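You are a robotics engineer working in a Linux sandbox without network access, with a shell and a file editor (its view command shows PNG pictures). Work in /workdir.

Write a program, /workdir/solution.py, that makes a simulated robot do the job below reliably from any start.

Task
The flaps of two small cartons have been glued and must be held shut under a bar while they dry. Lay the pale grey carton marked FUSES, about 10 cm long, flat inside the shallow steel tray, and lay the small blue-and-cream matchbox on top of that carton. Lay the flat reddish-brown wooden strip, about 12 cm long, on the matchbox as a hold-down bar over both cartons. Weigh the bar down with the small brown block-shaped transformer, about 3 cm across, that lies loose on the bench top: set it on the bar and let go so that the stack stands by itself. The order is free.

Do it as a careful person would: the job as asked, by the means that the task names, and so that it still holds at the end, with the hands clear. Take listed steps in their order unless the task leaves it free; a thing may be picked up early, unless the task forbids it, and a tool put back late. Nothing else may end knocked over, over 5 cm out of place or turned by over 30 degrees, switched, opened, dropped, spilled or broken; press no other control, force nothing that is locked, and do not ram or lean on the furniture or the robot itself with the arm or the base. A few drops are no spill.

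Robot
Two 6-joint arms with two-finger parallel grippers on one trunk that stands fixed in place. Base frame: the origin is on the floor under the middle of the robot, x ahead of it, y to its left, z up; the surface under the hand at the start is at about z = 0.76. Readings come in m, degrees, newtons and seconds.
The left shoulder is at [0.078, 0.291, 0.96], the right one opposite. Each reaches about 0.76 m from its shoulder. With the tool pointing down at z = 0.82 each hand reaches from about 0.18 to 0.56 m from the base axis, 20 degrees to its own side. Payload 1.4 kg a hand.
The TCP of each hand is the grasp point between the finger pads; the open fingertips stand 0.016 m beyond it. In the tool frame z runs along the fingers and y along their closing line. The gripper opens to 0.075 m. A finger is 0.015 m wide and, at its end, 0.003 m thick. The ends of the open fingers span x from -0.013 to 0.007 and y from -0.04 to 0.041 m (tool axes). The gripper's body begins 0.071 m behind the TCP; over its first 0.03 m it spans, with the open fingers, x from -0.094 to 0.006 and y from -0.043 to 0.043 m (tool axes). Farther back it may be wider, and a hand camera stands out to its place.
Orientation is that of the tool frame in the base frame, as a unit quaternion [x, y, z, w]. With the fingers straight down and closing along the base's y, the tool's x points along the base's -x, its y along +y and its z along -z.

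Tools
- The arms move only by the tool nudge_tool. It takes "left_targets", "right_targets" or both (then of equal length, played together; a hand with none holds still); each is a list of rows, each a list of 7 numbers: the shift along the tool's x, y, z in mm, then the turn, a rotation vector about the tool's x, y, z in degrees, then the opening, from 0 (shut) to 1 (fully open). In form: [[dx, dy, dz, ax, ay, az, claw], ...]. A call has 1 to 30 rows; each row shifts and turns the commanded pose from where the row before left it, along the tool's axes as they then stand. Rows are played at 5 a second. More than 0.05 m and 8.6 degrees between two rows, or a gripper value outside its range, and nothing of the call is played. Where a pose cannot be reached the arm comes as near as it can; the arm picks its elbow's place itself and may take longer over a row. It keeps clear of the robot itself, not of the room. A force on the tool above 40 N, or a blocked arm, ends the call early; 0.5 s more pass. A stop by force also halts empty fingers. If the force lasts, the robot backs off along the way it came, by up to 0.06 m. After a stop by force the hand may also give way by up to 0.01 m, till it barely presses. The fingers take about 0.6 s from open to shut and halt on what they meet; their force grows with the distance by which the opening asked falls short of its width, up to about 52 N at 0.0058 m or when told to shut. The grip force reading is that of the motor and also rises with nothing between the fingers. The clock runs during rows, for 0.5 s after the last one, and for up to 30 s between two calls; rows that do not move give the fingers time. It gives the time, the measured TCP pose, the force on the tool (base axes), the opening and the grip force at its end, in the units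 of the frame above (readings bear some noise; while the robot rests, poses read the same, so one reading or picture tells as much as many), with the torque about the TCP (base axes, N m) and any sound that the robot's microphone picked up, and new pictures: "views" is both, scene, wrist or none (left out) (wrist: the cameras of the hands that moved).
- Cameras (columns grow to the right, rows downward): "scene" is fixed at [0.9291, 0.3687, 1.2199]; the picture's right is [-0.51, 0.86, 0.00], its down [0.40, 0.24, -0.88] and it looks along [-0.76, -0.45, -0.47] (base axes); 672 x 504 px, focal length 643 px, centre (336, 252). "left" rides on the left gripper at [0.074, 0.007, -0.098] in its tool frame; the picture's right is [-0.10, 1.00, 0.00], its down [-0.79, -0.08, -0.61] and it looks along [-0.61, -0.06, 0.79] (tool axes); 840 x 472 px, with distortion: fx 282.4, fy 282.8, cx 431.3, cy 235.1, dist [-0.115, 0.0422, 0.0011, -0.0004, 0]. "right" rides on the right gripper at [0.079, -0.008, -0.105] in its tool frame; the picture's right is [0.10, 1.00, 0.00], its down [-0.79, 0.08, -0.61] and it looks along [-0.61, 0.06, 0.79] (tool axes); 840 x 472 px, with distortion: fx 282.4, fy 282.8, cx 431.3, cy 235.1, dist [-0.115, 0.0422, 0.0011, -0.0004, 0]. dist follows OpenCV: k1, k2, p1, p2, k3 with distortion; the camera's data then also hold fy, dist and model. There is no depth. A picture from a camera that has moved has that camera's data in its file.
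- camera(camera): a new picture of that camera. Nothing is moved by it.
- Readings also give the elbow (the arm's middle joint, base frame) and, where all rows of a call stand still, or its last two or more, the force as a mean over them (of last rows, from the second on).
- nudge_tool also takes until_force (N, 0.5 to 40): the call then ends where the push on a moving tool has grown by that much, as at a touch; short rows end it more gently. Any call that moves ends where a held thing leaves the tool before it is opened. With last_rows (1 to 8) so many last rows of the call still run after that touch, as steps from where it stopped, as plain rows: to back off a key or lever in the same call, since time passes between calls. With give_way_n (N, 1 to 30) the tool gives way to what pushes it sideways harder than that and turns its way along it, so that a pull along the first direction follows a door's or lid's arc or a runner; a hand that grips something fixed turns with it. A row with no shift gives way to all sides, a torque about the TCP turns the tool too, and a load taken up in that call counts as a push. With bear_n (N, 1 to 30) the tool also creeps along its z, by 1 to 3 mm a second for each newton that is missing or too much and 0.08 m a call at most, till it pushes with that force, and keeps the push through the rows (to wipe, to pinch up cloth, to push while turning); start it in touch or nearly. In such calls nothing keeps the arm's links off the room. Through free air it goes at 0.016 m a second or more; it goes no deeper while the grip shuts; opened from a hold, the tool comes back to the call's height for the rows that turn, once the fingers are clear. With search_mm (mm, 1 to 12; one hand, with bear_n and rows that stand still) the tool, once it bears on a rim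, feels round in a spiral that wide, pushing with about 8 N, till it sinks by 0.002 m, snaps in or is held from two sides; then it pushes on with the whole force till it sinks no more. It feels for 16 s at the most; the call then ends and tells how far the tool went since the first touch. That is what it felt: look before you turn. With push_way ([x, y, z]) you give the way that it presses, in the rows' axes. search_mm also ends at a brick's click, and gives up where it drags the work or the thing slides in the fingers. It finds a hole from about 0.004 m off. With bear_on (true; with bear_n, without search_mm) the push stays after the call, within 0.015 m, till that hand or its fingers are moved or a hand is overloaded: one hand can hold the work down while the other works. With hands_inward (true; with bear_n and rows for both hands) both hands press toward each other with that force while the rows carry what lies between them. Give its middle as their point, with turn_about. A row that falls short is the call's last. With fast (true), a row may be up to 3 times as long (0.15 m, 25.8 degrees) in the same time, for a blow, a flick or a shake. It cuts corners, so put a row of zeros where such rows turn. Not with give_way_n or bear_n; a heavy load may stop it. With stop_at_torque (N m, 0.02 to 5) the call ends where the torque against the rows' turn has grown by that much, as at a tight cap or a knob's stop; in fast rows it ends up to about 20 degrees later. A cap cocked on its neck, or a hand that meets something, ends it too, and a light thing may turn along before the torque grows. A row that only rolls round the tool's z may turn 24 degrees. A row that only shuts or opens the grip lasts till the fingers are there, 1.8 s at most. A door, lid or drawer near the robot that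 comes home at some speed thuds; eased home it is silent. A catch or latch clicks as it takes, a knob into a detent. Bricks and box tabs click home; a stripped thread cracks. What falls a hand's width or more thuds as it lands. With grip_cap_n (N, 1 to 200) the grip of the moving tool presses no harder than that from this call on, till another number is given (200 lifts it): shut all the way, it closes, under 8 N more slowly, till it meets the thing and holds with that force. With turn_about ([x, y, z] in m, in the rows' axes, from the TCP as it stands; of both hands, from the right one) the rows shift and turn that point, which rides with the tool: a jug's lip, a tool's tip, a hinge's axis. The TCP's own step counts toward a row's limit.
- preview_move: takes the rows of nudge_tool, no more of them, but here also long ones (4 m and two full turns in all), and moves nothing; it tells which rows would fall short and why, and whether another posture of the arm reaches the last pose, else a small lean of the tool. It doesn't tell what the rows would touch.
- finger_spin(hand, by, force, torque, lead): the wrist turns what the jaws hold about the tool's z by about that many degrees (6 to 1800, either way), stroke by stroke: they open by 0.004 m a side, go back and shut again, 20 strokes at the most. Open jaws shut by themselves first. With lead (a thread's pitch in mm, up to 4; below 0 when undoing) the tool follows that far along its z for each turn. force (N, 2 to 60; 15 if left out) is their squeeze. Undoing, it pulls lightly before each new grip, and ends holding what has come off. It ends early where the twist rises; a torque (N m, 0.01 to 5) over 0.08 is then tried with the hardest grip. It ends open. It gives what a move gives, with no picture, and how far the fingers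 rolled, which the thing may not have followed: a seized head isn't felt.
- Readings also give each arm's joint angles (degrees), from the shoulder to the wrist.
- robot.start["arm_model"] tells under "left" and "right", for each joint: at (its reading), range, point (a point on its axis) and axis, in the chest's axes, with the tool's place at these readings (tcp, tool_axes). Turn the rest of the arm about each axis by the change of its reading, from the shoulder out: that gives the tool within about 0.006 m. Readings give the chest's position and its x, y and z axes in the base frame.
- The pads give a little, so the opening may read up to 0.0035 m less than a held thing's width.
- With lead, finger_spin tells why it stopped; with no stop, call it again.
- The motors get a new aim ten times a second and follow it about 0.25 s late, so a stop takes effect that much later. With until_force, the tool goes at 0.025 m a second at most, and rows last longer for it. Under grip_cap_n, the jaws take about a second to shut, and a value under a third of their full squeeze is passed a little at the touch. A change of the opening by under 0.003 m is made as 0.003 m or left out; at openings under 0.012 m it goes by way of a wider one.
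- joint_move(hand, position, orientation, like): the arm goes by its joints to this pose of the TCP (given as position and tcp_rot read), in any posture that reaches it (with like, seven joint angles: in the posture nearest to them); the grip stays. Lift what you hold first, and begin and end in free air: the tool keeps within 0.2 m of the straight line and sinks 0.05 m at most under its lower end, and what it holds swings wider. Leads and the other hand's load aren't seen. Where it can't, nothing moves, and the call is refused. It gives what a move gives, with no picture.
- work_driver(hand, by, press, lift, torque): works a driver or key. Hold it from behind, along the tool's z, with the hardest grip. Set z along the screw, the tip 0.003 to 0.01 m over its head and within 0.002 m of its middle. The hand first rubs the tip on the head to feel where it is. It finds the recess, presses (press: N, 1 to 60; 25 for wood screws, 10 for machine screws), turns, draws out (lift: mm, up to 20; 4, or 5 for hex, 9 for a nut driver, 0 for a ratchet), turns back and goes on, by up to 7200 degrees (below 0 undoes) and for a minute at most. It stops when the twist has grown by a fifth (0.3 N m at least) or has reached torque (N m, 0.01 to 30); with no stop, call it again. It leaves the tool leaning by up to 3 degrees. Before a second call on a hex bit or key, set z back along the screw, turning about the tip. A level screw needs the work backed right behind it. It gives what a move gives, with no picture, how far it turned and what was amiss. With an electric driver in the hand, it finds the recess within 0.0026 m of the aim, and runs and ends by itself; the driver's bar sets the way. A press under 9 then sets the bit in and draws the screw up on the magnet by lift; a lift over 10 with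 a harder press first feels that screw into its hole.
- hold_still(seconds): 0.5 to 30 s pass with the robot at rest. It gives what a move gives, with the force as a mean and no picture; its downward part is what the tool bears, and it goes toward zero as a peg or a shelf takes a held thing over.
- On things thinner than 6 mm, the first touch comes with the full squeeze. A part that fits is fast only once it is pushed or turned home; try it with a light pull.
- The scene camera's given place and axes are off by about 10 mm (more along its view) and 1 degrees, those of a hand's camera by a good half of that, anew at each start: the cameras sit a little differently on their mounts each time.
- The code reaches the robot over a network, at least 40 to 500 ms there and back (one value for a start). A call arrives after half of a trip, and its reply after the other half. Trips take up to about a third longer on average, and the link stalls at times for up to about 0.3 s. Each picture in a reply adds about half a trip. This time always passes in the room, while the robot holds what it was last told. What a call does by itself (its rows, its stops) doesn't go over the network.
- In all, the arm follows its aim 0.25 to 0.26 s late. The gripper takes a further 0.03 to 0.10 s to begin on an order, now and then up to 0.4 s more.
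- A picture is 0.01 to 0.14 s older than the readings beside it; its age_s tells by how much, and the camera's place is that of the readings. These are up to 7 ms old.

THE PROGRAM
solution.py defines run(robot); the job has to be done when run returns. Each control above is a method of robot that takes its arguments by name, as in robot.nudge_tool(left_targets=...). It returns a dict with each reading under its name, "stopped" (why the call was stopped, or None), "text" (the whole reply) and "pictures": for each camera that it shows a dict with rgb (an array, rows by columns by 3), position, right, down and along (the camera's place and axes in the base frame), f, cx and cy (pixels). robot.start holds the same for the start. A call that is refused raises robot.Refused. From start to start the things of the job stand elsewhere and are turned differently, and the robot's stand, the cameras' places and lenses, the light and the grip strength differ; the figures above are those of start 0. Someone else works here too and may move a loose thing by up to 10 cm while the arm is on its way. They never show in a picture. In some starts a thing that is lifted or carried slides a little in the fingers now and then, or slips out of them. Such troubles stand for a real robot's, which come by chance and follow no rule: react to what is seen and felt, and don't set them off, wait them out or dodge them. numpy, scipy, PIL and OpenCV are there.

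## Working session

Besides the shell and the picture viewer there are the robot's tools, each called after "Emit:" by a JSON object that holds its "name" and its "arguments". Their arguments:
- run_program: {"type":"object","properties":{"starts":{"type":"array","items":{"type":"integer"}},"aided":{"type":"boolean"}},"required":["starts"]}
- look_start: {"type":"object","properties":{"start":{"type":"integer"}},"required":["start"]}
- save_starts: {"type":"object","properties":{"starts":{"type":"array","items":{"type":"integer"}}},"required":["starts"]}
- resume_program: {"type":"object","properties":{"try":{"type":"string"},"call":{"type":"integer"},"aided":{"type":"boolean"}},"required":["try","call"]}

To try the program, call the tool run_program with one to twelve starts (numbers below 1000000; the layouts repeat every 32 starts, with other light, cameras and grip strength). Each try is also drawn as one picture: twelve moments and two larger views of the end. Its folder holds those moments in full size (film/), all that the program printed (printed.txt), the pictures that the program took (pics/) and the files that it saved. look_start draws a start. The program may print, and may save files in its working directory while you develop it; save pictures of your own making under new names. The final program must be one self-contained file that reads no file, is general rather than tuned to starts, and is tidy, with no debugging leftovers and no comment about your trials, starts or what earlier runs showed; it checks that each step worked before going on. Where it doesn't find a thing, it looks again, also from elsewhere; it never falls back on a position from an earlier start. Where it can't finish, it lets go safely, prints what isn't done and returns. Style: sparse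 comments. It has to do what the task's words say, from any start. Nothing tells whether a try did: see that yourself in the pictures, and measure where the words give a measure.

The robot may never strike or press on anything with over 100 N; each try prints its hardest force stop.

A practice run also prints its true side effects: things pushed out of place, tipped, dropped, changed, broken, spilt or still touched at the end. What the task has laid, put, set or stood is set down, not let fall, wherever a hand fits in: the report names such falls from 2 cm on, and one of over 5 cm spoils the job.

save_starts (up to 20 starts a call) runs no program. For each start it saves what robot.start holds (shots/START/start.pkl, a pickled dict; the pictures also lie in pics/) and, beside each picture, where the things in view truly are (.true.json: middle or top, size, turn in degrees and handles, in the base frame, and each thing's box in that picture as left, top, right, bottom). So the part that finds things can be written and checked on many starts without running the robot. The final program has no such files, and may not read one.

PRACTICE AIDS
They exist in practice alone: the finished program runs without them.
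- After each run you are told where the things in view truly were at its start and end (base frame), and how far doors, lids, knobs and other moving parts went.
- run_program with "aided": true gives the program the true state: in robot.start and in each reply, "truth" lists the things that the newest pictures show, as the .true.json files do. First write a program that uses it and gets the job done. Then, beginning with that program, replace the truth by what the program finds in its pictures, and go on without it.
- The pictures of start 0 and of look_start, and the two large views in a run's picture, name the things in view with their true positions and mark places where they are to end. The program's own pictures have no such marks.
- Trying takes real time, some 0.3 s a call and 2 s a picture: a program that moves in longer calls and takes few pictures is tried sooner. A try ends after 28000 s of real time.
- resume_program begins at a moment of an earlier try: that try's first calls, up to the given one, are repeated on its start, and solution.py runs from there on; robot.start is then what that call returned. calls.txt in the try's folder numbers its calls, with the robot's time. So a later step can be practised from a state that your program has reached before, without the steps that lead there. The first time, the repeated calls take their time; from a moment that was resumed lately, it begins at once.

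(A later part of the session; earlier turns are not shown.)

```bash
cd /workdir && cat src/e_belief.py
```

```text
# ---------------------------------------------------------------- where things are

def spread_of(*sigmas):
    """A covariance from sigmas in mm and degrees."""
    return np.diag((np.array(sigmas) * np.repeat([0.001, DEG], 3)) ** 2)


def level_spread(where, slide, height, tilt, spin):
    """A covariance in a pose's own axes from sigmas along and about the upright."""
    axes = np.kron(np.eye(2), where[:3, :3].T)
    return axes @ spread_of(slide, slide, height, tilt, tilt, spin) @ axes.T


class Belief:
    """A Kalman filter over frames, each given in its parent: hands, cameras and things."""

    def __init__(self, names):
        self.rows = {name: slice(6 * i, 6 * i + 6) for i, name in enumerate(names)}
        self.spread = np.zeros((6 * len(names),) * 2)
        self.parent, self.mean = {}, {}

    def place(self, name, parent, where, spread=None):
        self.parent[name], self.mean[name] = parent, where
        if spread is not None:
            self.spread[self.rows[name]] = self.spread[:, self.rows[name]] = 0
            self.loosen(name, spread)

    def copy(self):
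        twin = Belief(self.rows)
        twin.spread, twin.parent, twin.mean = self.spread.copy(), dict(self.parent), dict(self.mean)
        return twin

    def loosen(self, name, spread):
        self.spread[self.rows[name], self.rows[name]] += spread

    def trace(self, name):
        if name is None:
            return np.eye(4), np.zeros((6, len(self.spread)))
        where, slope = self.trace(self.parent[name])
        slope = step_change(self.mean[name]) @ slope
        if name in self.rows:
            slope[:, self.rows[name]] += np.eye(6)
        return where @ self.mean[name], slope

    def relate(self, name, frame=None):
        """A pose in some frame, and how it moves with the state."""
        (a, slope_a), (b, slope_b) = self.trace(frame), self.trace(name)
        where = inverse(a) @ b
        return where, slope_b - step_change(where) @ slope_a

    def at(self, name, frame=None):
        return self.relate(name, frame)[0]

    def doubt(self, name, frame=None):
        slope = self.relate(name, frame)[1]
        return slope @ self.spread @ slope.T + 1e-12 * np.eye(6)

    def attach(self, name, parent):
        self.mean[name], slope = self.relate(name, parent)
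        self.parent[name] = parent
        change = np.eye(len(self.spread))
        change[self.rows[name]] = slope
        self.spread = change @ self.spread @ change.T

    def learn(self, name, frame, where, information, pull=np.zeros(6)):
        """Take in a measurement of a pose, given as information and pull about `where`."""
        before, step = dict(self.mean), np.zeros(len(self.spread))
        for _ in range(3):
            now, slope = self.relate(name, frame)
            cross = self.spread @ slope.T
            gain = cross @ np.linalg.inv(np.eye(6) + information @ slope @ cross)
            step = gain @ (pull - information @ (step_between(where, now) - slope @ step))
            for key in before.keys() & self.rows.keys():
                self.mean[key] = stepped(before[key], step[self.rows[key]])
        self.spread -= gain @ information @ cross.T
        self.spread = (self.spread + self.spread.T) / 2

    def wander(self, name, share, spread):
        """Let a frame forget that share of its offset from its parent."""
        keep, rows = np.sqrt(1 - share), self.rows[name]
        self.mean[name] = stepped(np.eye(4), keep * step_between(np.eye(4), self.mean[name]))
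        self.spread[rows] *= keep
        self.spread[:, rows] *= keep
        self.loosen(name, share * spread)


HAND_DOUBT = spread_of(6, 6, 5, 2.3, 2.3, 2.6)
MOUNT_DOUBT = spread_of(4, 4, 7, 0.6, 0.6, 0.6)
SCENE_DOUBT = spread_of(10, 10, 18, 1.0, 1.0, 1.0)
ROUGH_DOUBT = spread_of(2.5, 2.5, 2.5, 3, 3, 3)
MODEL_DOUBT = spread_of(0.3, 0.3, 0.3, 0.3, 0.3, 0.3)
SEARCH_LOW, SEARCH_HIGH, SEARCH_STEP = np.array([0.12, -0.42]), np.array([0.78, 0.36]), 0.004
ABSENT, MATCH, SURE = 0.9, 1.25, 1.45
Sighting = collections.namedtuple("Sighting", "where information pull merit seen")


def search_grid(height):
    xs, ys = (np.arange(low, high, SEARCH_STEP) for low, high in zip(SEARCH_LOW, SEARCH_HIGH))
    return np.stack(np.meshgrid(xs, ys, [height], indexing="ij"), -1)[:, :, 0]


class World:
    """What the pictures have shown of the things, the hands and the cameras."""

    def __init__(self):
        self.belief = Belief(["scene camera", "left", "right", "left camera", "right camera", *STACK])
        self.shapes = {name: Shape(name) for name in STACK}
        self.chance = np.random.default_rng(0)
        self.newest, self.skin = {}, None
        self.finger_fits = collections.Counter()
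        self.casts = collections.defaultdict(list)
        self.last_place = dict.fromkeys(STACK, WORK_MIDDLE)
        self.bare = np.zeros(search_grid(BENCH).shape[:2], np.float32)

    def __contains__(self, name):
        return name in self.belief.mean

    def __getitem__(self, name):
        return self.belief.at(name)

    def boxes(self, but=None):
        return [box for name in STACK if name in self and name != but for box in solids(name, self[name])]

    def borne_by(self, name):
        """The things that rest on this one, directly or not."""
        direct = [other for other in STACK if self.belief.parent.get(other) == name]
        return direct + [upper for other in direct for upper in self.borne_by(other)]

    def lying(self, name):
        return upright(self[name], SIZES[name])

    def forget(self, name):
        if name in self:
            self.last_place[name] = self[name][:3, 3]
        for other in STACK:
            if self.belief.parent.get(other) == name:
                self.belief.attach(other, None)
        self.belief.mean.pop(name, None)
        self.belief.parent.pop(name, None)

    def held(self):
        return [name for name in STACK if self.belief.parent.get(name) in ("left", "right")]

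    def follow(self, hand, reading):
        """Move a hand to its reading; the farther it went, the less is known of the reading's error."""
        if hand not in self:
            self.belief.place(hand, hand + " reading", np.eye(4), HAND_DOUBT)
        else:
            step = step_between(self.belief.mean[hand + " reading"], reading)
            way = np.linalg.norm(step[:3]) / 0.15 + np.linalg.norm(step[3:]) / 1.5
            self.belief.wander(hand, min(0.03 * min(20 * way, 1) + 0.45 * way ** 2, 0.6), HAND_DOUBT)
        self.belief.place(hand + " reading", None, reading)

    def take_in(self, camera, picture, hand, gap):
        """A picture made ready for matching, with the working hand blanked out."""
        view = self.newest[camera] = View(picture)
        view.frame = camera + " camera"
        if camera == "scene" and view.frame in self:
            self.belief.loosen(view.frame, 0.003 * SCENE_DOUBT)
        elif camera == "scene":
            self.belief.place(view.frame, None, view.stated, SCENE_DOUBT)
        elif view.frame not in self:
            self.belief.place(view.frame, hand, inverse(self[hand + " reading"]) @ view.stated, MOUNT_DOUBT)
        if camera == hand and not self.held() and self.finger_fits[hand] < 4:
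            self.finger_fits[hand] += self.fit_fingers(view, hand, gap)
        parts = [rings[level:level + 2] for rings in finger_points(gap, FINGER[:, 0]) for level in range(len(rings) - 1)]
        parts += [box_points(size, 1) + middle for size, middle in HAND_BODY[:1 if camera == hand else None]]
        for part in parts:
            view.cover(carry(self.belief.at(hand, view.frame), part.reshape(-1, 3)), 2.5 if self.finger_fits[hand] else 12)
        bench, share = view.bench_colour(self[view.frame])
        self.casts[camera].append([*bench[1:], share ** 3 + 1e-9])
        casts = np.array(self.casts[camera])
        bench[1:] = np.average(casts[:, :2], 0, casts[:, 2])
        view.interpret(bench)
        return view

    def fit_fingers(self, view, hand, gap):
        """Find how the camera sits on its mount from the dark outline of the fingers."""
        edges = finger_edges(gap)
        where = expected = self.belief.at(hand, view.frame)
        spread = self.belief.doubt(hand, view.frame)
        shown, rim, points, _, _, normals, _ = edge_lines(view, edges, expected)
        clear = np.arctan2(points[:, 1], points[:, 2]) < 0.4
        outline, light = shown & rim & clear, view.colour[..., 0].copy()

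        def contrast(poses):
            pixels, reach = view.project(carry(poses, edges[outline, 0])), 2.5 * normals[outline]
            return 2 * np.clip(look_up(light, pixels + reach) - look_up(light, pixels - reach), -0.2, 0.6).mean((1, 2))

        if not self.finger_fits[hand]:
            where = best_pose(contrast, expected, spread, self.chance)
        where, information, pull, agree = fit_edges(view, edges, where, expected, spread, lambda _: clear, dark=True)
        good = agree > 0.45 and contrast(where[None])[0] > 0.6
        if good:
            self.belief.learn(hand, view.frame, where, information, pull)
        return int(good)

    def matcher(self, view, name, expected):
        """A function that rates a thing's poses near the expected one, and one that tells which points show."""
        shape = self.shapes[name]
        boxes = [(box, np.array(size) + (0.005 if other in self.held() else 0.001))
                 for other in STACK if other != name and other in self
                 for box, size in solids(other, self.belief.at(other, view.frame))]

        def unhidden(points):
            return ~np.any([points[:, 2] < 0.03] + [behind(points, *box) for box in boxes], 0)

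        edges, spots = (unhidden(carry(expected, samples[:, 0])) for samples in (shape.rough, shape.spots))
        outline = shape.rater(view, edges, spots)
        if name not in self.held() or view.frame != self.skin.frame:
            return outline, unhidden
        pattern = self.skin.rater(view)
        return lambda poses: outline(poses) + 1.5 * np.maximum(pattern(poses), 0) ** 2, unhidden

    def share_in_view(self, view, name, where, unhidden):
        shown, _, points, pixels, steps = edge_lines(view, self.shapes[name].fine, where)[:5]
        length = np.linalg.norm(steps, axis=1) * shown
        return length @ (unhidden(points) * look_up(view.free, pixels)[:, 0]) / (length.sum() + 1e-9)

    def sight(self, view, name, expected, spread, tries=1200):
        """The best match of a thing near a pose in the camera's frame."""
        shape = self.shapes[name]
        rate, unhidden = self.matcher(view, name, expected)
        where = best_pose(rate, expected, spread, self.chance, tries)
        where, information, pull, agree = fit_edges(view, shape.fine, where, expected, spread, unhidden,
                                                    shape.rounding, shape.bright_line)
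        soften = np.linalg.inv(np.eye(6) + information @ MODEL_DOUBT * (6 if name == "tray" else 1))
        return Sighting(where, soften @ information, soften @ pull, float(rate(where[None])[0] + agree),
                        self.share_in_view(view, name, where, unhidden))

    def from_above(self, view, kind, grid):
        points = carry(inverse(self[view.frame]), grid.reshape(-1, 3)).reshape(grid.shape)
        return look_up(view.shares[kind] * view.free, view.project(points))[..., 0] * (points[..., 2] > 0.05)

    def bare_spots(self, name):
        """Places on the bench that were seen to be bare and have room for a thing and the fingers."""
        grid, reach = search_grid(BENCH), np.hypot(*SIZES[name][:2]) / 2
        room = cv2.distanceTransform(np.pad(blur(self.bare, 1.5) > 0.4, 1).astype(np.uint8), cv2.DIST_L2, 5)[1:-1, 1:-1]
        spots = grid[::4, ::4][room[::4, ::4] * SEARCH_STEP > reach + 0.01]
        apart = np.min([box_distance(spots, *box) for box in self.boxes(name)] + [np.ones(len(spots))], 0)
        return spots[apart > reach + 0.02]

    def candidates(self, view, name, height, count):
        """Places at a height where a patch of the thing's colour and size shows."""
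        grid = search_grid(height)
        plane = self.from_above(view, name, grid)
        radius = 0.3 * np.sqrt(SIZES[name][0] * SIZES[name][1]) / SEARCH_STEP
        patch = blur(plane, radius) - blur(plane, 2.2 * radius)
        peaks = (patch == cv2.dilate(patch, np.ones((7, 7)))) & (patch > 0.04)
        return grid[peaks][np.argsort(-patch[peaks])[:count]]

    def slack(self, name, amount):
        """How a thing may have moved, by about that many mm and degrees: in the jaws, or on what bears it."""
        hand = self.belief.parent[name]
        if name not in self.held():
            return level_spread(self[name], amount, 0.05, 0.05, amount)
        axes = np.kron(np.eye(2), self.belief.at(name, hand)[:3, :3].T)
        return axes @ spread_of(0.8 * amount, 0.1, 0.8 * amount, 0.2, 1.2 * amount, 0.2) @ axes.T

    def in_view(self, view):
        """The things that should show large enough to be matched, the largest first."""
        sizes = {}
        for name in STACK:
            if name in self:
                where = self.belief.at(name, view.frame)
                size = view.focal[0] * np.sqrt(SIZES[name][0] * SIZES[name][1]) / np.linalg.norm(where[:3, 3])
                if size > 18 and self.share_in_view(view, name, where, self.matcher(view, name, where)[1]) > 0.2:
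                    sizes[name] = size
        return sorted(sizes, key=sizes.get, reverse=True)

    def rough_fit(self, view, names, hand):
        """A copy of the belief that is drawn to where these things, taken together, match best.

        If that takes a larger error of the hand than was thought possible, the belief allows for it.
        """
        if not names:
            return self.belief.copy()
        expected, slopes = map(np.array, zip(*(self.belief.relate(name, view.frame) for name in names)))
        rates = [self.matcher(view, name, where)[0] for name, where in zip(names, expected)]
        slope = np.concatenate(slopes)

        def rate(poses):
            return sum(each(poses[:, i]) for i, each in enumerate(rates)) / len(rates) ** 0.5

        best = best_pose(rate, expected, slope @ self.belief.spread @ slope.T, self.chance, 800)
        for share in (0.5, 3) if hand else ():
            looser = self.belief.copy()
            looser.loosen(hand, share * HAND_DOUBT)
            wider = best_pose(rate, expected, slope @ looser.spread @ slope.T, self.chance)
            if rate(wider[None]) > max(rate(best[None]) + 0.25, 0.7 * len(rates) ** 0.5):
                self.belief, best = looser, wider
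        guide = self.belief.copy()
        for name, where in zip(names, best):
            guide.learn(name, view.frame, where, np.linalg.inv(ROUGH_DOUBT))
        return guide

    def track(self, view, among, steady, hand=None):
        """Match known things, of which the steady ones can't have moved far.

        Returns those that were found and those that should show but don't.
        """
        found, missing = set(), set()
        names = [name for name in self.in_view(view) if name in among]
        for name in names:
            self.belief.loosen(name, self.slack(name, 1.0 if name in self.held() else 0.3))
        guide = self.rough_fit(view, [name for name in names if name in steady], hand)

        def match(name, amount):
            spread = guide.doubt(name, view.frame) + self.slack(name, amount)
            return self.sight(view, name, guide.at(name, view.frame), spread, 1200 if amount > 3 else 400)

        for name in sorted(names, key=lambda name: (name not in steady, -match(name, 0).merit)):
            best, moved = match(name, 0), 0
            if best.seen < 0.25:
                continue
            for amount in (2,) if name in steady else (8, 18):
                wider = match(name, amount)
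                if wider.merit > max(best.merit + 0.15, SURE) and wider.seen > 0.4:
                    best, moved = wider, amount
                if best.merit > SURE:
                    break
            if best.merit > MATCH:
                for belief in (guide, self.belief):
                    belief.loosen(name, self.slack(name, moved))
                    belief.learn(name, view.frame, best.where, best.information, best.pull)
                found.add(name)
            elif best.merit < ABSENT and best.seen > 0.5:
                missing.add(name)
        return found, missing

    def check(self, views):
        """Track the hold, then the whole scene, then what is near the hand; returns each round's verdicts."""
        wrist, scene = views
        held, hand = self.held(), self.belief.parent[wrist.frame]
        hold = self.track(wrist, held, ())
        far = self.track(scene, STACK, held, hand)
        for name in held:
            wrist.cover(carry(self.belief.at(name, wrist.frame), box_points(SIZES[name], 1)), 3)
        return hold, far, self.track(wrist, set(STACK) - set(held), far[0], None if far[0] & set(held) else hand)

    def guesses(self, view, name, tumbled):
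        """Where a thing might lie: what bears it, its pose, the spread of that, and how unlikely it is."""
        size = np.array(SIZES[name])
        stances = [(np.eye(3), size[2], 0.0)]
        if tumbled:
            stances += [(turn(0, np.pi / 2), size[1], 0.2)] + [(turn(1, np.pi / 2), size[0], 0.3)] * int(size[0] < 0.06)
        for rot, height, odd in stances:
            for spot in self.candidates(view, name, BENCH + height / 2, 5):
                where = pose(rot, spot)
                yield None, where, level_spread(where, 3 + 80 * size[0], 0.1, 0.1, 45), odd
                if tumbled and not odd:
                    yield None, raised(where, 0.01), level_spread(where, 3 + 80 * size[0], 8, 12, 45), 0.35
            for below in STACK[:-1] if tumbled else ():
                if below in self and below != name and below not in self.borne_by(name) + self.held():
                    where = pose(rot, [*self[below][:2, 3], top_of(below, self[below]) + height / 2])
                    yield below, where, level_spread(where, 200 * SIZES[below][0], 0.3, 0.3, 45), odd

    def seek(self, views, name, tumbled=False):
        """Search the pictures for a thing whose place is unknown; the match has to hold in all that show it."""
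        before, trials = self.belief, []
        last = self[name][:3, 3] if name in self else self.last_place[name]

        def weigh(view):
            expected, spread = self.belief.at(name, view.frame), self.belief.doubt(name, view.frame)
            seen = self.sight(view, name, expected, spread)
            if seen.merit > ABSENT:
                seen = max(seen, self.sight(view, name, seen.where, spread), key=lambda sighting: sighting.merit)
            if seen.seen < 0.35:
                return 0.0
            if seen.merit > MATCH:
                self.belief.learn(name, view.frame, seen.where, seen.information, seen.pull)
                self.belief.loosen(name, self.slack(name, 3))
            return max(seen.merit - SURE, -0.3) * min(1.0, 0.3 + seen.seen)

        for view in views:
            for below, where, spread, odd in list(self.guesses(view, name, tumbled)):
                self.belief = before.copy()
                self.belief.place(name, below, inverse(self.belief.at(below)) @ where, spread)
                evidence = weigh(view)
                if evidence > -0.1 and not self.clashes(name):
                    evidence += sum(weigh(other) for other in views if other is not view)
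                    astray = max(np.linalg.norm((self[name][:3, 3] - last)[:2]) - 0.2, 0)
                    trials.append((evidence - odd - 2 * astray, self.belief))
                self.belief = before
        evidence, best = max(trials, key=lambda trial: trial[0], default=(0.0, None))
        if evidence > 0.05:
            self.belief = best
        return evidence > 0.05

    def take_stock(self, views, tumbled):
        """Check all things against the pictures, and search for those that aren't where they were."""
        found, missing = (set().union(*sets) for sets in zip(*self.check(views)))
        wanted = [name for name in STACK if name not in self
                  or name in missing and not {name, *self.borne_by(name)} & {*found, *self.held()}]
        for name in 2 * wanted:
            if name not in found and self.seek(views, name, tumbled):
                found.add(name)
        for name in wanted:
            if not found & {name, *self.borne_by(name)}:
                self.forget(name)
        for view in views:
            self.bare = np.maximum(self.bare, self.from_above(view, "bench", search_grid(BENCH)))
        return found

    def clashes(self, name):
        """Whether a thing would fill the same room as another."""
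        points = np.concatenate([carry(box, box_points(size, 0.008)) for box, size in solids(name, self[name])])
        spared = [name, *self.borne_by(name), *self.held()]
        return any((box_distance(points, *box) < -0.004).mean() > 0.1 for other in STACK
                   if other in self and other not in spared for box in solids(other, self[other]))

    def shove(self, name, way):
        """A thing is being drawn that way over the bench."""
        where = shifted(self[name], way)
        self.belief.place(name, None, where, level_spread(where, 10, 0.3, 0.3, 10))

    def grip(self, name, hand):
        """The jaws have shut on a thing: it lies square and central between them."""
        view = self.newest[hand]
        self.skin = Skin(view, name, self.belief.at(name, view.frame))
        self.belief.attach(name, hand)
        where = self.belief.mean[name]
        across = np.abs(where[1, :3]).argmax()
        square = Rotation.align_vectors([0, np.sign(where[1, across]), 0], where[:3, across])[0].as_matrix()
        self.belief.mean[name] = pose(square @ where[:3, :3], where[:3, 3] * [1, 0, 1])
        axes = np.kron(np.eye(2), self.belief.mean[name][:3, :3].T)
        self.belief.place(name, hand, self.belief.mean[name], axes @ spread_of(2.5, 0.7, 2.5, 1.5, 3, 1.5) @ axes.T)

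    def release(self, name, below):
        """The jaws have opened: the thing lies level on another one or on the bench."""
        where = self[name]
        frame, size = self.lying(name)
        floor = top_of(below, self[below]) if below else BENCH
        level = pose(turn(2, heading(frame)), [*where[:2, 3], floor + size[2] / 2]) @ inverse(frame) @ where
        self.belief.place(name, below, inverse(self.belief.at(below)) @ level, level_spread(level, 3, 0.3, 0.3, 3))
```

```bash
cd /workdir && cat src/d_plan.py src/f_job.py
```

```text
# ---------------------------------------------------------------- planning

SHOULDER_PLATE = (pose(pos=[0.0, 0.0, 0.828]), (0.325, 0.88, 0.07))
TALL_SIDE = (pose(turn(2, -12 * DEG), [0.47, -0.62, 0.93]), (0.5, 0.5, 0.34))
CLUTTER_TOP = BENCH + 0.025
TIP_CLEARANCE, GRIP_DEPTH, JAW_ROOM = 0.003, 0.014, 0.011


def solids(name, where):
    """A thing as boxes."""
    x, y, z = SIZES[name]
    if name != "tray":
        return [(where, (x, y, z))]
    parts = [([0, 0, (TRAY_FLOOR - z) / 2], (x, y, TRAY_FLOOR))]
    for sign in (-1, 1):
        parts += [([sign * (x - TRAY_WALL) / 2, 0, 0], (TRAY_WALL, y, z)),
                  ([0, sign * (y - TRAY_WALL) / 2, 0], (x, TRAY_WALL, z))]
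    return [(where @ pose(pos=offset), size) for offset, size in parts]


def clearances(arm, tcp, balls, boxes, floor=BENCH):
    """Per TCP pose: the room left to the boxes, the floor, the robot's trunk and the tall things at the side."""
    links = arm_shape(arm.base, arm.joints(tcp))[1]
    links = np.concatenate([links, (links[:, :1] + links[:, 1:2]) / 2], 1)
    points = np.concatenate([carry(tcp, balls[:, :3]), links], 1)
    radii = np.r_[balls[:, 3], 0.05, 0.05, 0.06, 0.04]
    trunk, side, *rooms = [(box_distance(points, *box) - radii).min(-1) for box in [SHOULDER_PLATE, TALL_SIDE, *boxes]]
    return np.min([trunk, *rooms], 0), (points[..., 2] - radii).min(-1) - floor, trunk, side


def pose_cost(arm, tcp, gap, boxes, rise):
    """How awkward it is to work at these poses and to rise straight up from them."""
    slack, limit = np.minimum(arm.margins(tcp), arm.margins(raised(tcp, rise)))
    cost = 8 * np.exp(-np.maximum(slack, 0) / 0.015) + 3 * np.exp(-np.maximum(limit, 0) / (6 * DEG))
    cost[limit < 2 * DEG] = np.inf
    good = np.isfinite(cost)
    if good.any():
        balls = hand_balls(gap)
        room, _, trunk, side = clearances(arm, tcp[good], balls, boxes)
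        trunk = np.minimum(trunk, clearances(arm, raised(tcp[good], 0.035), balls, [])[2])
        body = np.minimum(*clearances(arm, tcp[good], balls[balls[:, 2] < -0.04], boxes)[:2])
        extra = (4 * np.exp(-room / 0.003) + 6 * np.exp(-body / 0.008) + 8 * np.exp(-trunk / 0.008)
                 + (np.maximum(0.03 - side, 0) / 0.025) ** 2)
        cost[good] += np.where((room < 0) | (body < 0.002) | (trunk < 0.004), np.inf, extra)
    return cost


def upright(where, size):
    """The same box with its axes renamed so that z points most nearly up."""
    k = np.abs(where[2, :3]).argmax()
    order = [(k + 1) % 3, (k + 2) % 3, k]
    rot = where[:3, :3][:, order]
    if rot[2, 2] < 0:
        rot = rot * [1, -1, -1]
    return pose(rot, where[:3, 3]), np.array(size)[order]


def tip_pose(point, yaw, lean):
    """TCP poses that put the pads over a point and the lowest corner of the fingertips at its height."""
    rot = tool_axes(yaw, lean)
    tips = finger_points(0.0, FINGER[:1, 0]).reshape(-1, 3)
    pos = point - rot @ PAD
    pos[..., 2] = point[2] - (rot[..., 2, :] @ tips.T).min(-1)
    return pose(rot, pos)


def top_of(name, where):
    """The height of the face that bears other things."""
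    height = upright(where, SIZES[name])[1][2]
    return where[2, 3] + (TRAY_FLOOR - height / 2 if name == "tray" else height / 2)


def twists(name):
    """The turns against its seat that a thing may be given, with their costs."""
    if name == "carton":
        angles = np.array([0, -4, 4, 180, 176, 184]) * DEG
        return angles, np.abs(wrap(angles, np.pi)) / (2 * DEG)
    angles = np.arange(0, 360, 15) * DEG
    off, square = np.abs(wrap(angles, np.pi)), np.abs(wrap(angles, np.pi / 2))
    weight = {"matchbox": 1.5, "strip": 4.0, "transformer": 0.6}[name]
    return angles, weight * (np.sqrt(off) + (0 if name == "strip" else np.sqrt(square)))


def grasps(arms, frame, size, boxes):
    """Every way to take an upright box from above, as dicts with a cost."""
    leans = np.arange(-45, 51, 5) * DEG
    point = frame[:3, 3] + max(TIP_CLEARANCE - size[2] / 2, size[2] / 2 - GRIP_DEPTH) * UP
    found = []
    for arm, quarter in itertools.product(arms, range(4)):
        width = size[1 - quarter % 2]
        if width > FULL_GAP - 0.01:
            continue
        tcp = tip_pose(point, np.full(len(leans), heading(frame) + quarter * np.pi / 2), leans)
        gaps = [min(FULL_GAP, width + 2 * room) for room in (JAW_ROOM, 0.007, 0.004)]
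        costs = np.array([pose_cost(arm, tcp, gap, boxes, 0.015) + 1.2 * i for i, gap in enumerate(gaps)])
        for i, lean in enumerate(leans):
            cost = costs[:, i].min() + ((lean + 5 * DEG) / (25 * DEG)) ** 2 + 15 * width
            if np.isfinite(cost):
                found.append(dict(arm=arm, holds=inverse(tcp[i]) @ frame, width=width,
                                  gap=gaps[costs[:, i].argmin()], cost=cost))
    return found


def set_down(grasp, name, spot, boxes, turns):
    """The cheapest turn for a held thing at a spot, and its cost."""
    angles, costs = turns
    tcp = spot @ pose(turn(2, angles)) @ inverse(grasp["holds"])
    costs = costs + pose_cost(grasp["arm"], tcp, grasp["width"] + 0.008, boxes, 0.03 if name == "carton" else 0.015)
    return angles[costs.argmin()], costs.min()


def best_grasp(options, name, spot, boxes, turns):
    """The grasp that is cheapest together with setting the thing down at the spot."""
    best, lowest = None, np.inf
    for option in sorted(options, key=lambda o: o["cost"]):
        if option["cost"] >= lowest:
            break
        cost = option["cost"] + set_down(option, name, spot, boxes, turns)[1]
        if cost < lowest:
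            best, lowest = option, cost
    return best


def best_pull(arms, frame, size, ways, boxes):
    """The cheapest way to set the shut fingertips on an upright box and draw it along one of the ways."""
    swings, leans = np.mgrid[-75:76:25, -45:46:15].reshape(2, -1) * DEG
    body, best = carry(frame, box_points(size, 0.01)), None
    for rank, way in enumerate(ways):
        swept = body + np.linspace(0.3, 1, 6)[:, None, None] * way
        if any(box_distance(swept, *box).min() < 0.002 for box in boxes):
            continue
        lead = np.min(np.maximum(size[:2] / 2 - 0.009, 0) / (np.abs(unit(way) @ frame[:3, :2]) + 0.01))
        point = frame[:3, 3] + lead * unit(way) + size[2] / 2 * UP
        for arm in arms:
            tcp = tip_pose(point, np.arctan2(*(point - arm.base)[1::-1]) + swings, leans)
            costs = sum(pose_cost(arm, end, 0.0, boxes, 0.015) for end in (tcp, shifted(tcp, way)))
            costs += (leans / (30 * DEG)) ** 2 + 0.3 * np.abs(swings) + 0.3 * rank
            if costs.min() < (best["cost"] if best else np.inf):
                best = dict(arm=arm, holds=inverse(tcp[costs.argmin()]) @ frame, way=way, cost=costs.min())
    return best


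def route(arm, goal, balls, boxes):
    """Stations of the lowest way to the goal that clears the bench and what lies on it."""
    start = arm.read
    best, lowest = [goal], np.inf
    heights = (0, 0.015, 0.03, 0.05, 0.08, 0.13)
    starts, goals = ({height: arm.above(end, height) for height in heights} for end in (start, goal))
    for first, second in sorted(itertools.product(heights, heights), key=sum):
        a, b = starts[first], goals[second]
        qa, qb = arm.joints(a), arm.joints(b)
        path = arm.tcp(qa + np.linspace(0, 1, 24)[:, None] * (qb - qa))
        room, above, _, side = clearances(arm, path, balls, boxes, CLUTTER_TOP)
        lack = max(0.016 - min(room.min(), above.min()), 0) + 0.2 * max(min(side[0], side[-1], 0.03) - side.min(), 0)
        cost = first + second + 30 * lack
        if cost < lowest:
            best, lowest = [a] * bool(first) + [b] * bool(second) + [goal], cost
        if cost == first + second:
            break
    return best
# ---------------------------------------------------------------- the job

ANY_TURN = (np.arange(0, 360, 20) * DEG, np.zeros(18))
BOTH_REACH = np.array([0.42, -0.03, BENCH])


def under(name):
    return STACK[STACK.index(name) - 1]


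class Job:
    """Builds the stack from the bottom up, and mends whatever goes wrong on the way."""

    def __init__(self, robot):
        self.rig, self.world = Rig(robot), World()
        self.failures, self.settings, self.drags = (collections.Counter() for _ in range(3))
        self.arm = self.rig.arms[0]
        self.width, self.handled, self.searches = 0.0, False, 0

    # looking

    def views(self):
        """New pictures from the working hand and from the fixed camera."""
        self.rig.call("hold_still", seconds=0.5)
        pictures = {camera: self.rig.picture(camera) for camera in (self.arm.name, "scene")}
        self.world.follow(self.arm.name, self.arm.read)
        return [self.world.take_in(*item, self.arm.name, self.arm.gap) for item in pictures.items()]

    def look(self, *needed):
        """Update from new pictures; tells whether one of the needed things showed where it should."""
        self.check_grip()
        verdicts = self.world.check(self.views())
        if any(missing & set(needed) and not found & set(needed) for found, missing in verdicts):
            raise Upset(f"the {needed[0]} is not where it was")
        return any(found & set(needed) for found, _ in verdicts)

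    def survey(self, arm, point, height):
        """Look at a place from above, and at the whole bench with the fixed camera."""
        self.use(arm)
        way = unit((point - arm.base) * [1, 1, 0])
        place = [*(point - 0.6 * height * way)[:2], BENCH + height]
        self.travel(pose(tool_axes(np.arctan2(way[1], way[0]), 5 * DEG), place))
        return self.world.take_stock(self.views(), self.handled)

    def search(self, name):
        """Look for a thing from a place not tried lately."""
        if self.searches == 6:
            raise Unfinished(f"the {name} was not found")
        point = self.world.last_place[name] + [[0, 0, 0], [0, 0, 0], [0.05, 0.13, 0], [-0.12, -0.1, 0],
                                               [0.1, -0.08, 0], [-0.1, 0.05, 0]][self.searches]
        arm = self.arm if self.world.held() else self.rig.arms[(self.searches + int(point[1] < -0.12)) % 2]
        height = 0.24 if self.searches < 2 else 0.17
        self.searches += 1
        self.survey(arm, np.clip(point, [0.3, -0.2, 0], [0.65, 0.2, 1]), height)
        if name in self.world:
            self.searches = 0

    # moving

    def use(self, arm):
        """Work with this arm, the other one parked."""
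        for other in self.rig.arms:
            if other is not arm:
                other.park()
        self.arm = arm
        self.world.follow(arm.name, arm.read)

    def hand(self):
        """Where the working hand truly is."""
        self.world.follow(self.arm.name, self.arm.read)
        return self.world[self.arm.name]

    def aim(self, tcp, stiff=0.05):
        """The reading at which the working hand truly has this pose."""
        return self.arm.within_reach(tcp @ inverse(self.world.belief.mean[self.arm.name]), stiff)

    def travel(self, tcp):
        balls, held = hand_balls(self.arm.claw * FULL_GAP if not self.world.held() else self.arm.gap), None
        for held in self.world.held():
            points = carry(self.world.belief.mean[held], box_points(SIZES[held]))
            balls = np.vstack([balls, np.c_[points, np.zeros(len(points))]])
        self.arm.go(*route(self.arm, self.aim(tcp, 0.1), balls, self.world.boxes(held)))

    def line_up(self, target, height, needed):
        """Come to rest that high over the target, as the hand's camera sees it."""
        planned = target()
        self.travel(raised(planned, height + 0.035))
        self.arm.anchor()
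        seen = self.look(*needed)
        for attempt in range(4):
            change = step_between(planned, target())
            if np.linalg.norm(change[:3]) > 0.025 or np.linalg.norm(change[3:]) > 15 * DEG:
                raise Upset("things have moved since the step was planned")
            self.arm.arrive(self.aim(raised(target(), height)), again=attempt > 0)
            seen |= self.look(*needed)
            off = np.linalg.norm((self.hand() - target())[:2, 3])
            spin = abs(step_between(self.hand(), target())[5])
            if off < 0.002 + 0.0005 * attempt and spin < (2 + attempt) * DEG:
                break
        if off > 0.006 or (needed and not seen):
            raise Upset("the hand could not be lined up")

    def lower(self, target, needed, past=0.0, leeway=0.0):
        """Sink to the target, and see that the hand got there."""
        for _ in range(2):
            arrived = self.arm.descend(self.aim(raised(target(), -past)))
            self.look(*needed)
            off = (self.hand() - target())[:3, 3]
            if off[2] < 0.0025 or not arrived:
                break
        if off[2] > 0.006 + leeway or np.linalg.norm(off[:2]) > 0.007 + leeway / 2:
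            raise Upset("the hand did not come down where it should")

    def rise(self, height):
        start = self.arm.read
        self.arm.go(self.arm.above(start, 0.01), self.arm.above(start, 0.022), self.arm.above(start, height), step=0.012)

    def check_grip(self):
        for name in self.world.held():
            if abs(self.arm.gap - self.width) > 0.005:
                self.world.forget(name)
                raise Upset(f"the {name} slipped out")

    # the state of the stack

    def seat(self, name):
        """Where a thing belongs: on the middle of the one below, along the carton or the bar."""
        below = under(name)
        along = self.world.lying("carton" if name == "strip" else below)[0]
        height = top_of(below, self.world[below]) + self.world.lying(name)[1][2] / 2
        return pose(turn(2, heading(along)), [*self.world[below][:2, 3], height])

    def flat(self, name):
        size = self.world.lying(name)[1]
        return size[2] == min(size) or name == "transformer"

    def seated(self, name):
        if name not in self.world or under(name) not in self.world:
            return False
        frame, size = self.world.lying(name)
        off = inverse(self.seat(name)) @ frame
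        if abs(off[2, 3]) > 0.004 or off[2, 2] < np.cos(5 * DEG) or not self.flat(name):
            return False
        if name == "carton":
            return bool(np.all(np.abs(carry(off, box_points(size, 1))[:, :2]) < np.array(SIZES["tray"][:2]) / 2 + 0.001))
        leeway = 0.016 if self.world.borne_by(name) else min(0.007 + 0.002 * self.settings[name], 0.012)
        return np.linalg.norm(off[:2, 3]) < leeway

    def next_thing(self):
        return next((name for name in STACK[1:] if name in self.world.held() or not self.seated(name)), None)

    def lying_over(self, name, frame, size, margin):
        """The highest of the things not yet stacked that reach over this box."""
        column = raised(frame, size[2] / 2 + 0.05), (size[0] + margin, size[1] + margin, 0.106)
        over = [other for other in STACK[STACK.index(self.next_thing()):] if other != name and other in self.world
                and (box_distance(carry(self.world[other], box_points(SIZES[other], 0.006)), *column) < 0).any()]
        return max(over, key=lambda other: self.world[other][2, 3], default=None)

    def in_the_way(self, name):
        size = self.world.lying(name)[1]
        return self.lying_over(name, raised(self.seat(name), -size[2]), size, 0.004)

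    def destinations(self, name):
        """Where to put a thing, best first: its seat if that is ready, else bare places on the bench."""
        if name == self.next_thing() and under(name) in self.world and self.flat(name) and not self.in_the_way(name):
            yield under(name), lambda: self.seat(name), twists(name)
        spots = self.world.bare_spots(name) + [0, 0, self.world.lying(name)[1][2] / 2]
        costs = np.linalg.norm(spots - BOTH_REACH, axis=1)
        costs += 0.3 * (np.linalg.norm((spots - self.world[name][:3, 3])[:, :2], axis=1) < 0.04)
        for spot in spots[np.argsort(costs)[:60:6]]:
            yield None, lambda spot=spot: pose(pos=spot), ANY_TURN

    # picking and placing

    def plan(self, name):
        """The best grasp with a place to set the thing down; None if it has to be dragged first."""
        frame, size = self.world.lying(name)
        if not self.flat(name) and frame[2, 3] - size[2] / 2 < BENCH + 0.003:
            return None
        boxes = self.world.boxes(name)
        options = grasps(self.rig.arms, frame, size, boxes)
        for option in options:
            option["cost"] += min(self.failures[name], 4) * self.world.chance.random()
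        plans = (best_grasp(options, name, spot(), boxes, turns) for _, spot, turns in self.destinations(name))
        return next(filter(None, plans), None)

    def ready(self, arm):
        """Work with this arm; False if its camera had to be set up first, so that plans may be stale."""
        if self.world.finger_fits[arm.name]:
            self.use(arm)
            return True
        self.survey(arm, WORK_MIDDLE, 0.2)
        self.world.finger_fits[arm.name] += 1
        return False

    def drag(self, name):
        """Draw a thing into the open with the fingertips, or pull it over if it stands on edge."""
        frame, size = self.world.lying(name)
        if self.flat(name):
            spots = self.world.bare_spots(name)
            ways = (spots - frame[:3, 3]) * [1, 1, 0]
            lengths = np.linalg.norm(ways, axis=1)
            order = np.argsort(np.linalg.norm(spots - BOTH_REACH, axis=1) + lengths)
            ways = ways[order][(lengths[order] > 0.04) & (lengths[order] < 0.16)][:48:4]
        else:
            ways = np.outer([-1, 1], frame[:3, size[:2].argmin()] * size[2])
        pull = best_pull(self.rig.arms, frame, size, ways, self.world.boxes(name))
        if not pull or self.drags[name] > 3:
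            raise Unfinished(f"the {name} is out of reach")
        if not self.ready(pull["arm"]):
            return

        def target():
            return self.world.lying(name)[0] @ inverse(pull["holds"])

        self.arm.claw, self.width = 0.0, 0.03
        self.line_up(target, 0.012, [name])
        self.handled = True
        self.lower(target, [name], 0.002)
        self.drags[name] += 1
        self.world.shove(name, pull["way"])
        self.arm.wipe(pull["way"])
        self.recover()

    def take(self, name):
        grasp = self.plan(name)
        if not grasp:
            return self.drag(name)
        if not self.ready(grasp["arm"]):
            return
        self.arm.claw, self.width = grasp["gap"] / FULL_GAP, grasp["width"]
        depth = min(self.world.lying(name)[1][2], GRIP_DEPTH)

        def target():
            return self.world.lying(name)[0] @ inverse(grasp["holds"])

        self.world.belief.loosen(name, self.world.slack(name, 2))
        self.line_up(target, depth + 0.01, [name])
        self.handled = True
        self.lower(target, [name])
        self.arm.set_gap(0, grip_cap_n=GRIP_FORCE)
        if abs(self.arm.gap - self.width) > 0.004:
            raise Upset(f"the fingers did not shut on the {name}")
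        self.world.grip(name, self.arm.name)
        self.rise(0.03)
        self.look()

    def put(self, name):
        def holds():
            return inverse(self.world[self.arm.name]) @ self.world.lying(name)[0]

        for below, spot, turns in self.destinations(name):
            grasp = dict(arm=self.arm, holds=holds(), width=self.width)
            angle, cost = set_down(grasp, name, spot(), self.world.boxes(name), turns)
            if np.isfinite(cost):
                break
        else:
            raise Unfinished(f"there is no place to set the {name} down")

        def target():
            return spot() @ pose(turn(2, angle)) @ inverse(holds())

        needed = STACK[:STACK.index(name)][::-1] if below else []
        self.line_up(target, 0.026 if below == "tray" else 0.011, needed)
        self.lower(target, needed, 0.0015, 0.004 * min(self.failures[name], 2))
        self.let_go(name, below)
        self.settings[name] += 1
        self.survey(self.arm, self.world[name][:3, 3], 0.18)

    def let_go(self, name, below):
        self.check_grip()
        self.arm.relax()
        self.hand()
        self.world.release(name, below)
        self.arm.set_gap(self.width + 2 * JAW_ROOM)
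        self.rise(0.06)

    def recover(self):
        """Let go of all but a good hold, draw back and look at everything."""
        try:
            self.check_grip()
        except Upset:
            pass
        if not self.world.held() and self.arm.claw < 0.1:
            self.arm.set_gap(self.width + 2 * JAW_ROOM)
        if not self.arm.parked:
            self.rise(0.03 if self.world.held() else max(0.03, 0.89 - self.arm.read[2, 3]))
            self.arm.anchor()
        self.world.take_stock(self.views(), self.handled)

    def advance(self):
        """Do the next step; True once the stack has been seen to stand with the hands away."""
        name = self.next_thing()
        unknown = [other for other in STACK[:STACK.index(name or STACK[-1]) + 1] if other not in self.world]
        if unknown:
            self.search(unknown[0])
        elif self.world.held():
            self.put(self.world.held()[0])
        elif name:
            name = self.in_the_way(name) or name
            self.take(self.lying_over(name, *self.world.lying(name), -0.004) or name)
        else:
            found = self.survey(self.arm, self.world["tray"][:3, 3], 0.17)
            self.arm.park()
            return STACK[-1] in found and self.next_thing() is None
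        return False

    def work(self):
        upset = False
        for _ in range(60):
            try:
                if upset:
                    self.recover()
                upset = False
                if self.advance():
                    return
            except (Upset, self.rig.robot.Refused) as reason:
                print("Trying again:", reason)
                self.failures[self.next_thing()] += 1
                upset = True
                if max(self.failures.values()) > 10:
                    break
        raise Unfinished("too many attempts failed")

    def give_up(self):
        """Set down whatever is held right where it is, and fold the arms."""
        for name in self.world.held():
            drop = self.world[name][2, 3] - BENCH
            self.arm.descend(raised(self.arm.read, -drop))
            self.let_go(name, None)
        self.arm.park()


def run(robot):
    job = Job(robot)
    try:
        job.work()
    except Unfinished as reason:
        first = job.next_thing() or STACK[-1]
        print(f"Not done: {reason}. Not stacked: {', '.join(STACK[STACK.index(first):])}.")
        try:
            job.give_up()
        except (Upset, robot.Refused) as trouble:
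            print("Could not clear the hand:", trouble)
    else:
        print("Done: the carton, matchbox, strip and transformer stand stacked in the tray.")
```

```bash
cd /workdir && cat dev/t_hold.py dev/hook.py dev/brief.sh dev/ed.py; ls runs
```

```text
from show import *
import multiprocessing as mp
def one(run):
    L=load(run);o=run;i=0;last=None;E=[]
    while i<len(L):
        e=L[i];held=[n for n in STACK if e['belief']['parent'].get(n) in('left','right')]
        if not held: i+=2;continue
        n=held[0];hand=e['hand'];p=L[i-2]
        W=World();W.belief=bel(p['belief']).copy();W.finger_fits.update({'left':9,'right':9});W.casts[hand]=list(p['casts'][:-1]);W.casts['scene']=list(L[i-1]['casts'])
        W.take_in(hand,pic_of(p),hand,p['gap']);W.belief=bel(L[i-1]['after']).copy();W.grip(n,hand);p0=W.belief.mean[n];o+='\n  '+n[:5];k=0
        while i<len(L) and L[i]['belief']['parent'].get(n)==hand:
            if k<7:
                W.follow(hand,L[i]['read']);vs=[W.take_in(x['cam'],pic_of(x),hand,x['gap']) for x in L[i:i+2]]
                f=W.check(vs)[0][0];st=step_between(p0,W.belief.mean[n]);T=L[i]['T'];u=under(n);A=bel(L[i+1].get('after',L[i]['belief']))
                err=lambda B:((B.at(n)-B.at(u))-(T[n][0]-T[u][0]))[:3,3]*1e3
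                o+=' |%d%s %.0fmm %.0f° e%.0f(%.0f)'%(i,'' if n in f else '?',np.linalg.norm(st[:3])*1e3,np.linalg.norm(st[3:])/DEG,np.linalg.norm(err(W.belief)),np.linalg.norm(err(A)))
                if k: E.append((np.linalg.norm(err(W.belief)),np.linalg.norm(err(A))))
            i+=2;k+=1
    return o,E
if __name__=='__main__':
  with mp.Pool(2) as P:
    E=[]
    import re
    for o,e in P.map(one,sys.argv[1:],1):
        E+=e;print(o.split()[0],*[l.split()[0]+':'+m for l in o.split('\n')[1:] for m in [re.sub(r' \d+mm \d+°','',x) for x in l.split('|')[2:]] if int(re.search(r' e(\d+)',m)[1])>3 or '?' in m])
    print(np.percentile(E,[50,75,90,97],axis=0).T,np.mean(E,0)*10)


# ==== development hooks
import pickle,functools,time,traceback
np.set_printoptions(precision=1,suppress=True,linewidth=200)
_plain_run=run
def run(robot):
    out=open('o.txt','w',buffering=1);LOG=[];MOV=[];P=functools.partial(print,file=out);J=[];TR={}
    TN={'fuse box':'carton','parts tray':'tray','matchbox':'matchbox','wooden offcut':'strip','small transformer':'transformer'}
    def hook(cls,fn,after=None,before=None):
        old=getattr(cls,fn)
        def new(self,*a,**k):
            if before: before(self,*a,**k)
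            r=old(self,*a,**k)
            if after: after(self,r,*a,**k)
            return r
        setattr(cls,fn,new)
    hook(Job,'__init__',lambda s,r,*a:J.append(s))
    T=lambda:'%.0fs #%d'%(J[0].rig.state['time_s'],N[0]);N=[0];TAG=['start'];S={};PT={}
    mm=lambda v:'['+' '.join('%.0f'%x for x in np.asarray(v)*1e3).replace('-0','0')+']'
    def called(s,r,c,**k):
        N[0]+=1
        if r.get('stopped') or 'out of reach' in r['text'] or 'sound' in r['text']: P('   !!',T(),r.get('stopped'),[l for l in r['text'].split('\n') if 'out of reach' in l or 'sound' in l])
        for t in r.get('truth',[]):
            if t['name'] in TN: n=TN[t['name']];TR[n]=(pose(turn(2,(t['yaw']+(0 if n in('tray','strip') else 90))*DEG),t['centre']),t.get('tilt',0))
    hook(Rig,'call',called)
    hook(Arm,'play',lambda s,r,*a,**k:MOV.append(dict(n=N[0],arm=s.name,told=s.told,read=s.read,force=s.rig.state[s.name+'_wrist_force'],tag=TAG[0],gap=s.gap)))
    def taken(s,v,cam,pic,hand,gap):
        LOG.append(dict(cam=cam,hand=hand,pic=dict(pic,rgb=cv2.imencode('.png',pic['rgb'])[1]),gap=gap,read=J[0].arm.read,tag=T()+' '+TAG[0],T=dict(TR),belief=s.belief.copy(),casts=[*s.casts[cam]],fits=dict(s.finger_fits)));v.log=LOG[-1];v.i=len(LOG)-1
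    hook(World,'take_in',taken)
    hook(World,'sight',lambda s,r,v,n,*a:S.setdefault(n,[]).append(r))
    def tracked(s,r,v,*a):
        o=''
        for n,l in S.items():
            if len(l)>1 or n in s.held(): o+=' %s%s %s v%.1f'%(n[:5],'+' if n in r[0] else '-' if n in r[1] else '?','/'.join('%.2f'%x.merit for x in l[1:]),l[0].seen)
        o and P('   .',v.i,v.frame[0],o);v.log['after']=s.belief.copy();v.log['found']=r
    hook(World,'track',tracked,lambda *a:S.clear())
    def sought(s,r,vs,n,*a):
        P('   seek' if J[0].handled or J[0].failures or not r else '   .seek',n,r,*([mm(s[n][:3,3]),'up',s[n][2,:3],'on',s.belief.parent[n]] if r else []),'best',*sorted(['%.2f'%x.merit for x in S.get(n,[]) if x.seen>.35])[::-1][:4],'true',*((mm(TR[n][0][:3,3]),TR[n][1]) if n in TR else ''))
        for v in vs: v.log['after']=s.belief.copy()
    hook(World,'seek',sought,lambda *a:S.clear())
    def stage(fn):
        def b(s,*a):
            TAG[0]=fn+' '+(a[0] if a and isinstance(a[0],str) else '');P('   .'*(fn=='survey')+T(),TAG[0],'@%d'%len(LOG))
        hook(Job,fn,None,b)
    for fn in('take','drag','put','recover','search','survey','give_up'): stage(fn)
    def planned(s,g,n):
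        if not g: return
        t=s.world.lying(n)[0]@inverse(g['holds']);P('   plan',g['arm'].name,'lean %.0f'%(np.arcsin(t[2,0])/DEG),'w',g['width'],'gap %.3f cost %.1f'%(g['gap'],g['cost']))
    hook(Job,'plan',planned)
    def rel(s,n):
        u=under(n)
        return ['rel',mm((s.world[n]-s.world[u])[:3,3])]+(['true',mm((TR[n][0]-TR[u][0])[:3,3])] if n in TR and u in TR else []) if n in s.world and u in s.world else []
    hook(Job,'line_up',lambda s,r,t,h,n:P('   .lined',mm((s.hand()-raised(t(),h))[:3,3]),step_between(t(),s.hand())[3:]/DEG,'E',step_between(np.eye(4),s.world.belief.mean[s.arm.name])*np.repeat([1e3,1/DEG],3),*(rel(s,s.world.held()[0]) if s.world.held() else [])))
    hook(Arm,'descend',lambda s,r,t:P('   .down',T(),r,mm((s.read-t)[:3,3])))
    hook(Job,'lower',lambda s,r,t,*a:P('   low',mm((s.hand()-t())[:3,3]),*(rel(s,s.world.held()[0]) if s.world.held() else [])))
    def looked(s,r,*a):
        for n in s.world.held(): P('   .  holds',mm(s.world.belief.mean[n][:3,3]),'lean %.1f'%(np.arcsin((inverse(s.world[s.arm.name])@s.world.lying(n)[0])[0,2])/DEG),'gap',s.arm.gap)
    hook(Job,'look',looked)
    def placed(s,r,n):
        if under(n) in s.world and n in s.world: P('   placed',s.seated(n),*rel(s,n),'twist %.0f'%(wrap(heading(s.world.lying(n)[0])-heading(s.seat(n)),np.pi)/DEG))
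    hook(Job,'put',placed)
    hook(Arm,'wipe',lambda s,r,w:P('   wiped',mm(w),s.name,mm(s.read[:3,3]),'lean %.0f'%(np.arcsin(s.read[2,0])/DEG),s.rig.state[s.name+'_wrist_force']))
    hook(Upset,'__init__',None,lambda s,m:P('   UPSET',T(),m))
    try: _plain_run(robot)
    except Exception: P(traceback.format_exc());raise
    finally: P(T(),'end');pickle.dump([{k:(vars(v) if isinstance(v,Belief) else v) for k,v in e.items()} for e in LOG],open('log.pkl','wb'));pickle.dump(MOV,open('mov.pkl','wb'))
#!/bin/bash
for d in "$@"; do echo -n "== $d"; grep -v '^   \.\|^0s #0' $d/o.txt | sed 's/^\([0-9]*s #[0-9]* \(take\|recover\|search\|end\|give\)\)/@@\1/; s/^ */ |/; s/\(!! .*#[0-9]*\).*held thing left.*/\1 LEFT/; s/UPSET.*held thing left.*//' | tr -d '\n' | sed 's/ |@@/\n/g; s/[0-9]*s #/#/g'; echo; done
def sub(path, old, new):
    path='/workdir/'+path;s=open(path).read(); assert s.count(old)==1,(path,old,s.count(old)); open(path,'w').write(s.replace(old,new))
def between(path, a, b, new):
    path='/workdir/'+path;s=open(path).read(); assert s.count(a)==1,(a,s.count(a)); i=s.index(a); j=s.index(b,i) if b else len(s); open(path,'w').write(s[:i]+new+s[j:])
002_start0
003_start0
003_start13
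003_start19
003_start8
004_start19
004_start3
005_start19
006_start11
006_start14
006_start16
006_start18
006_start2
006_start4
006_start6
006_start9
007_start9
008_start9
009_start1
009_start2
009_start3
010_start1
010_start2
010_start3
010_start4
011_start4
012_start4
013_start4
014_start11
014_start13
014_start14
014_start19
014_start5
014_start6
014_start8
014_start9
015_start6
015_start8
015_start9
```

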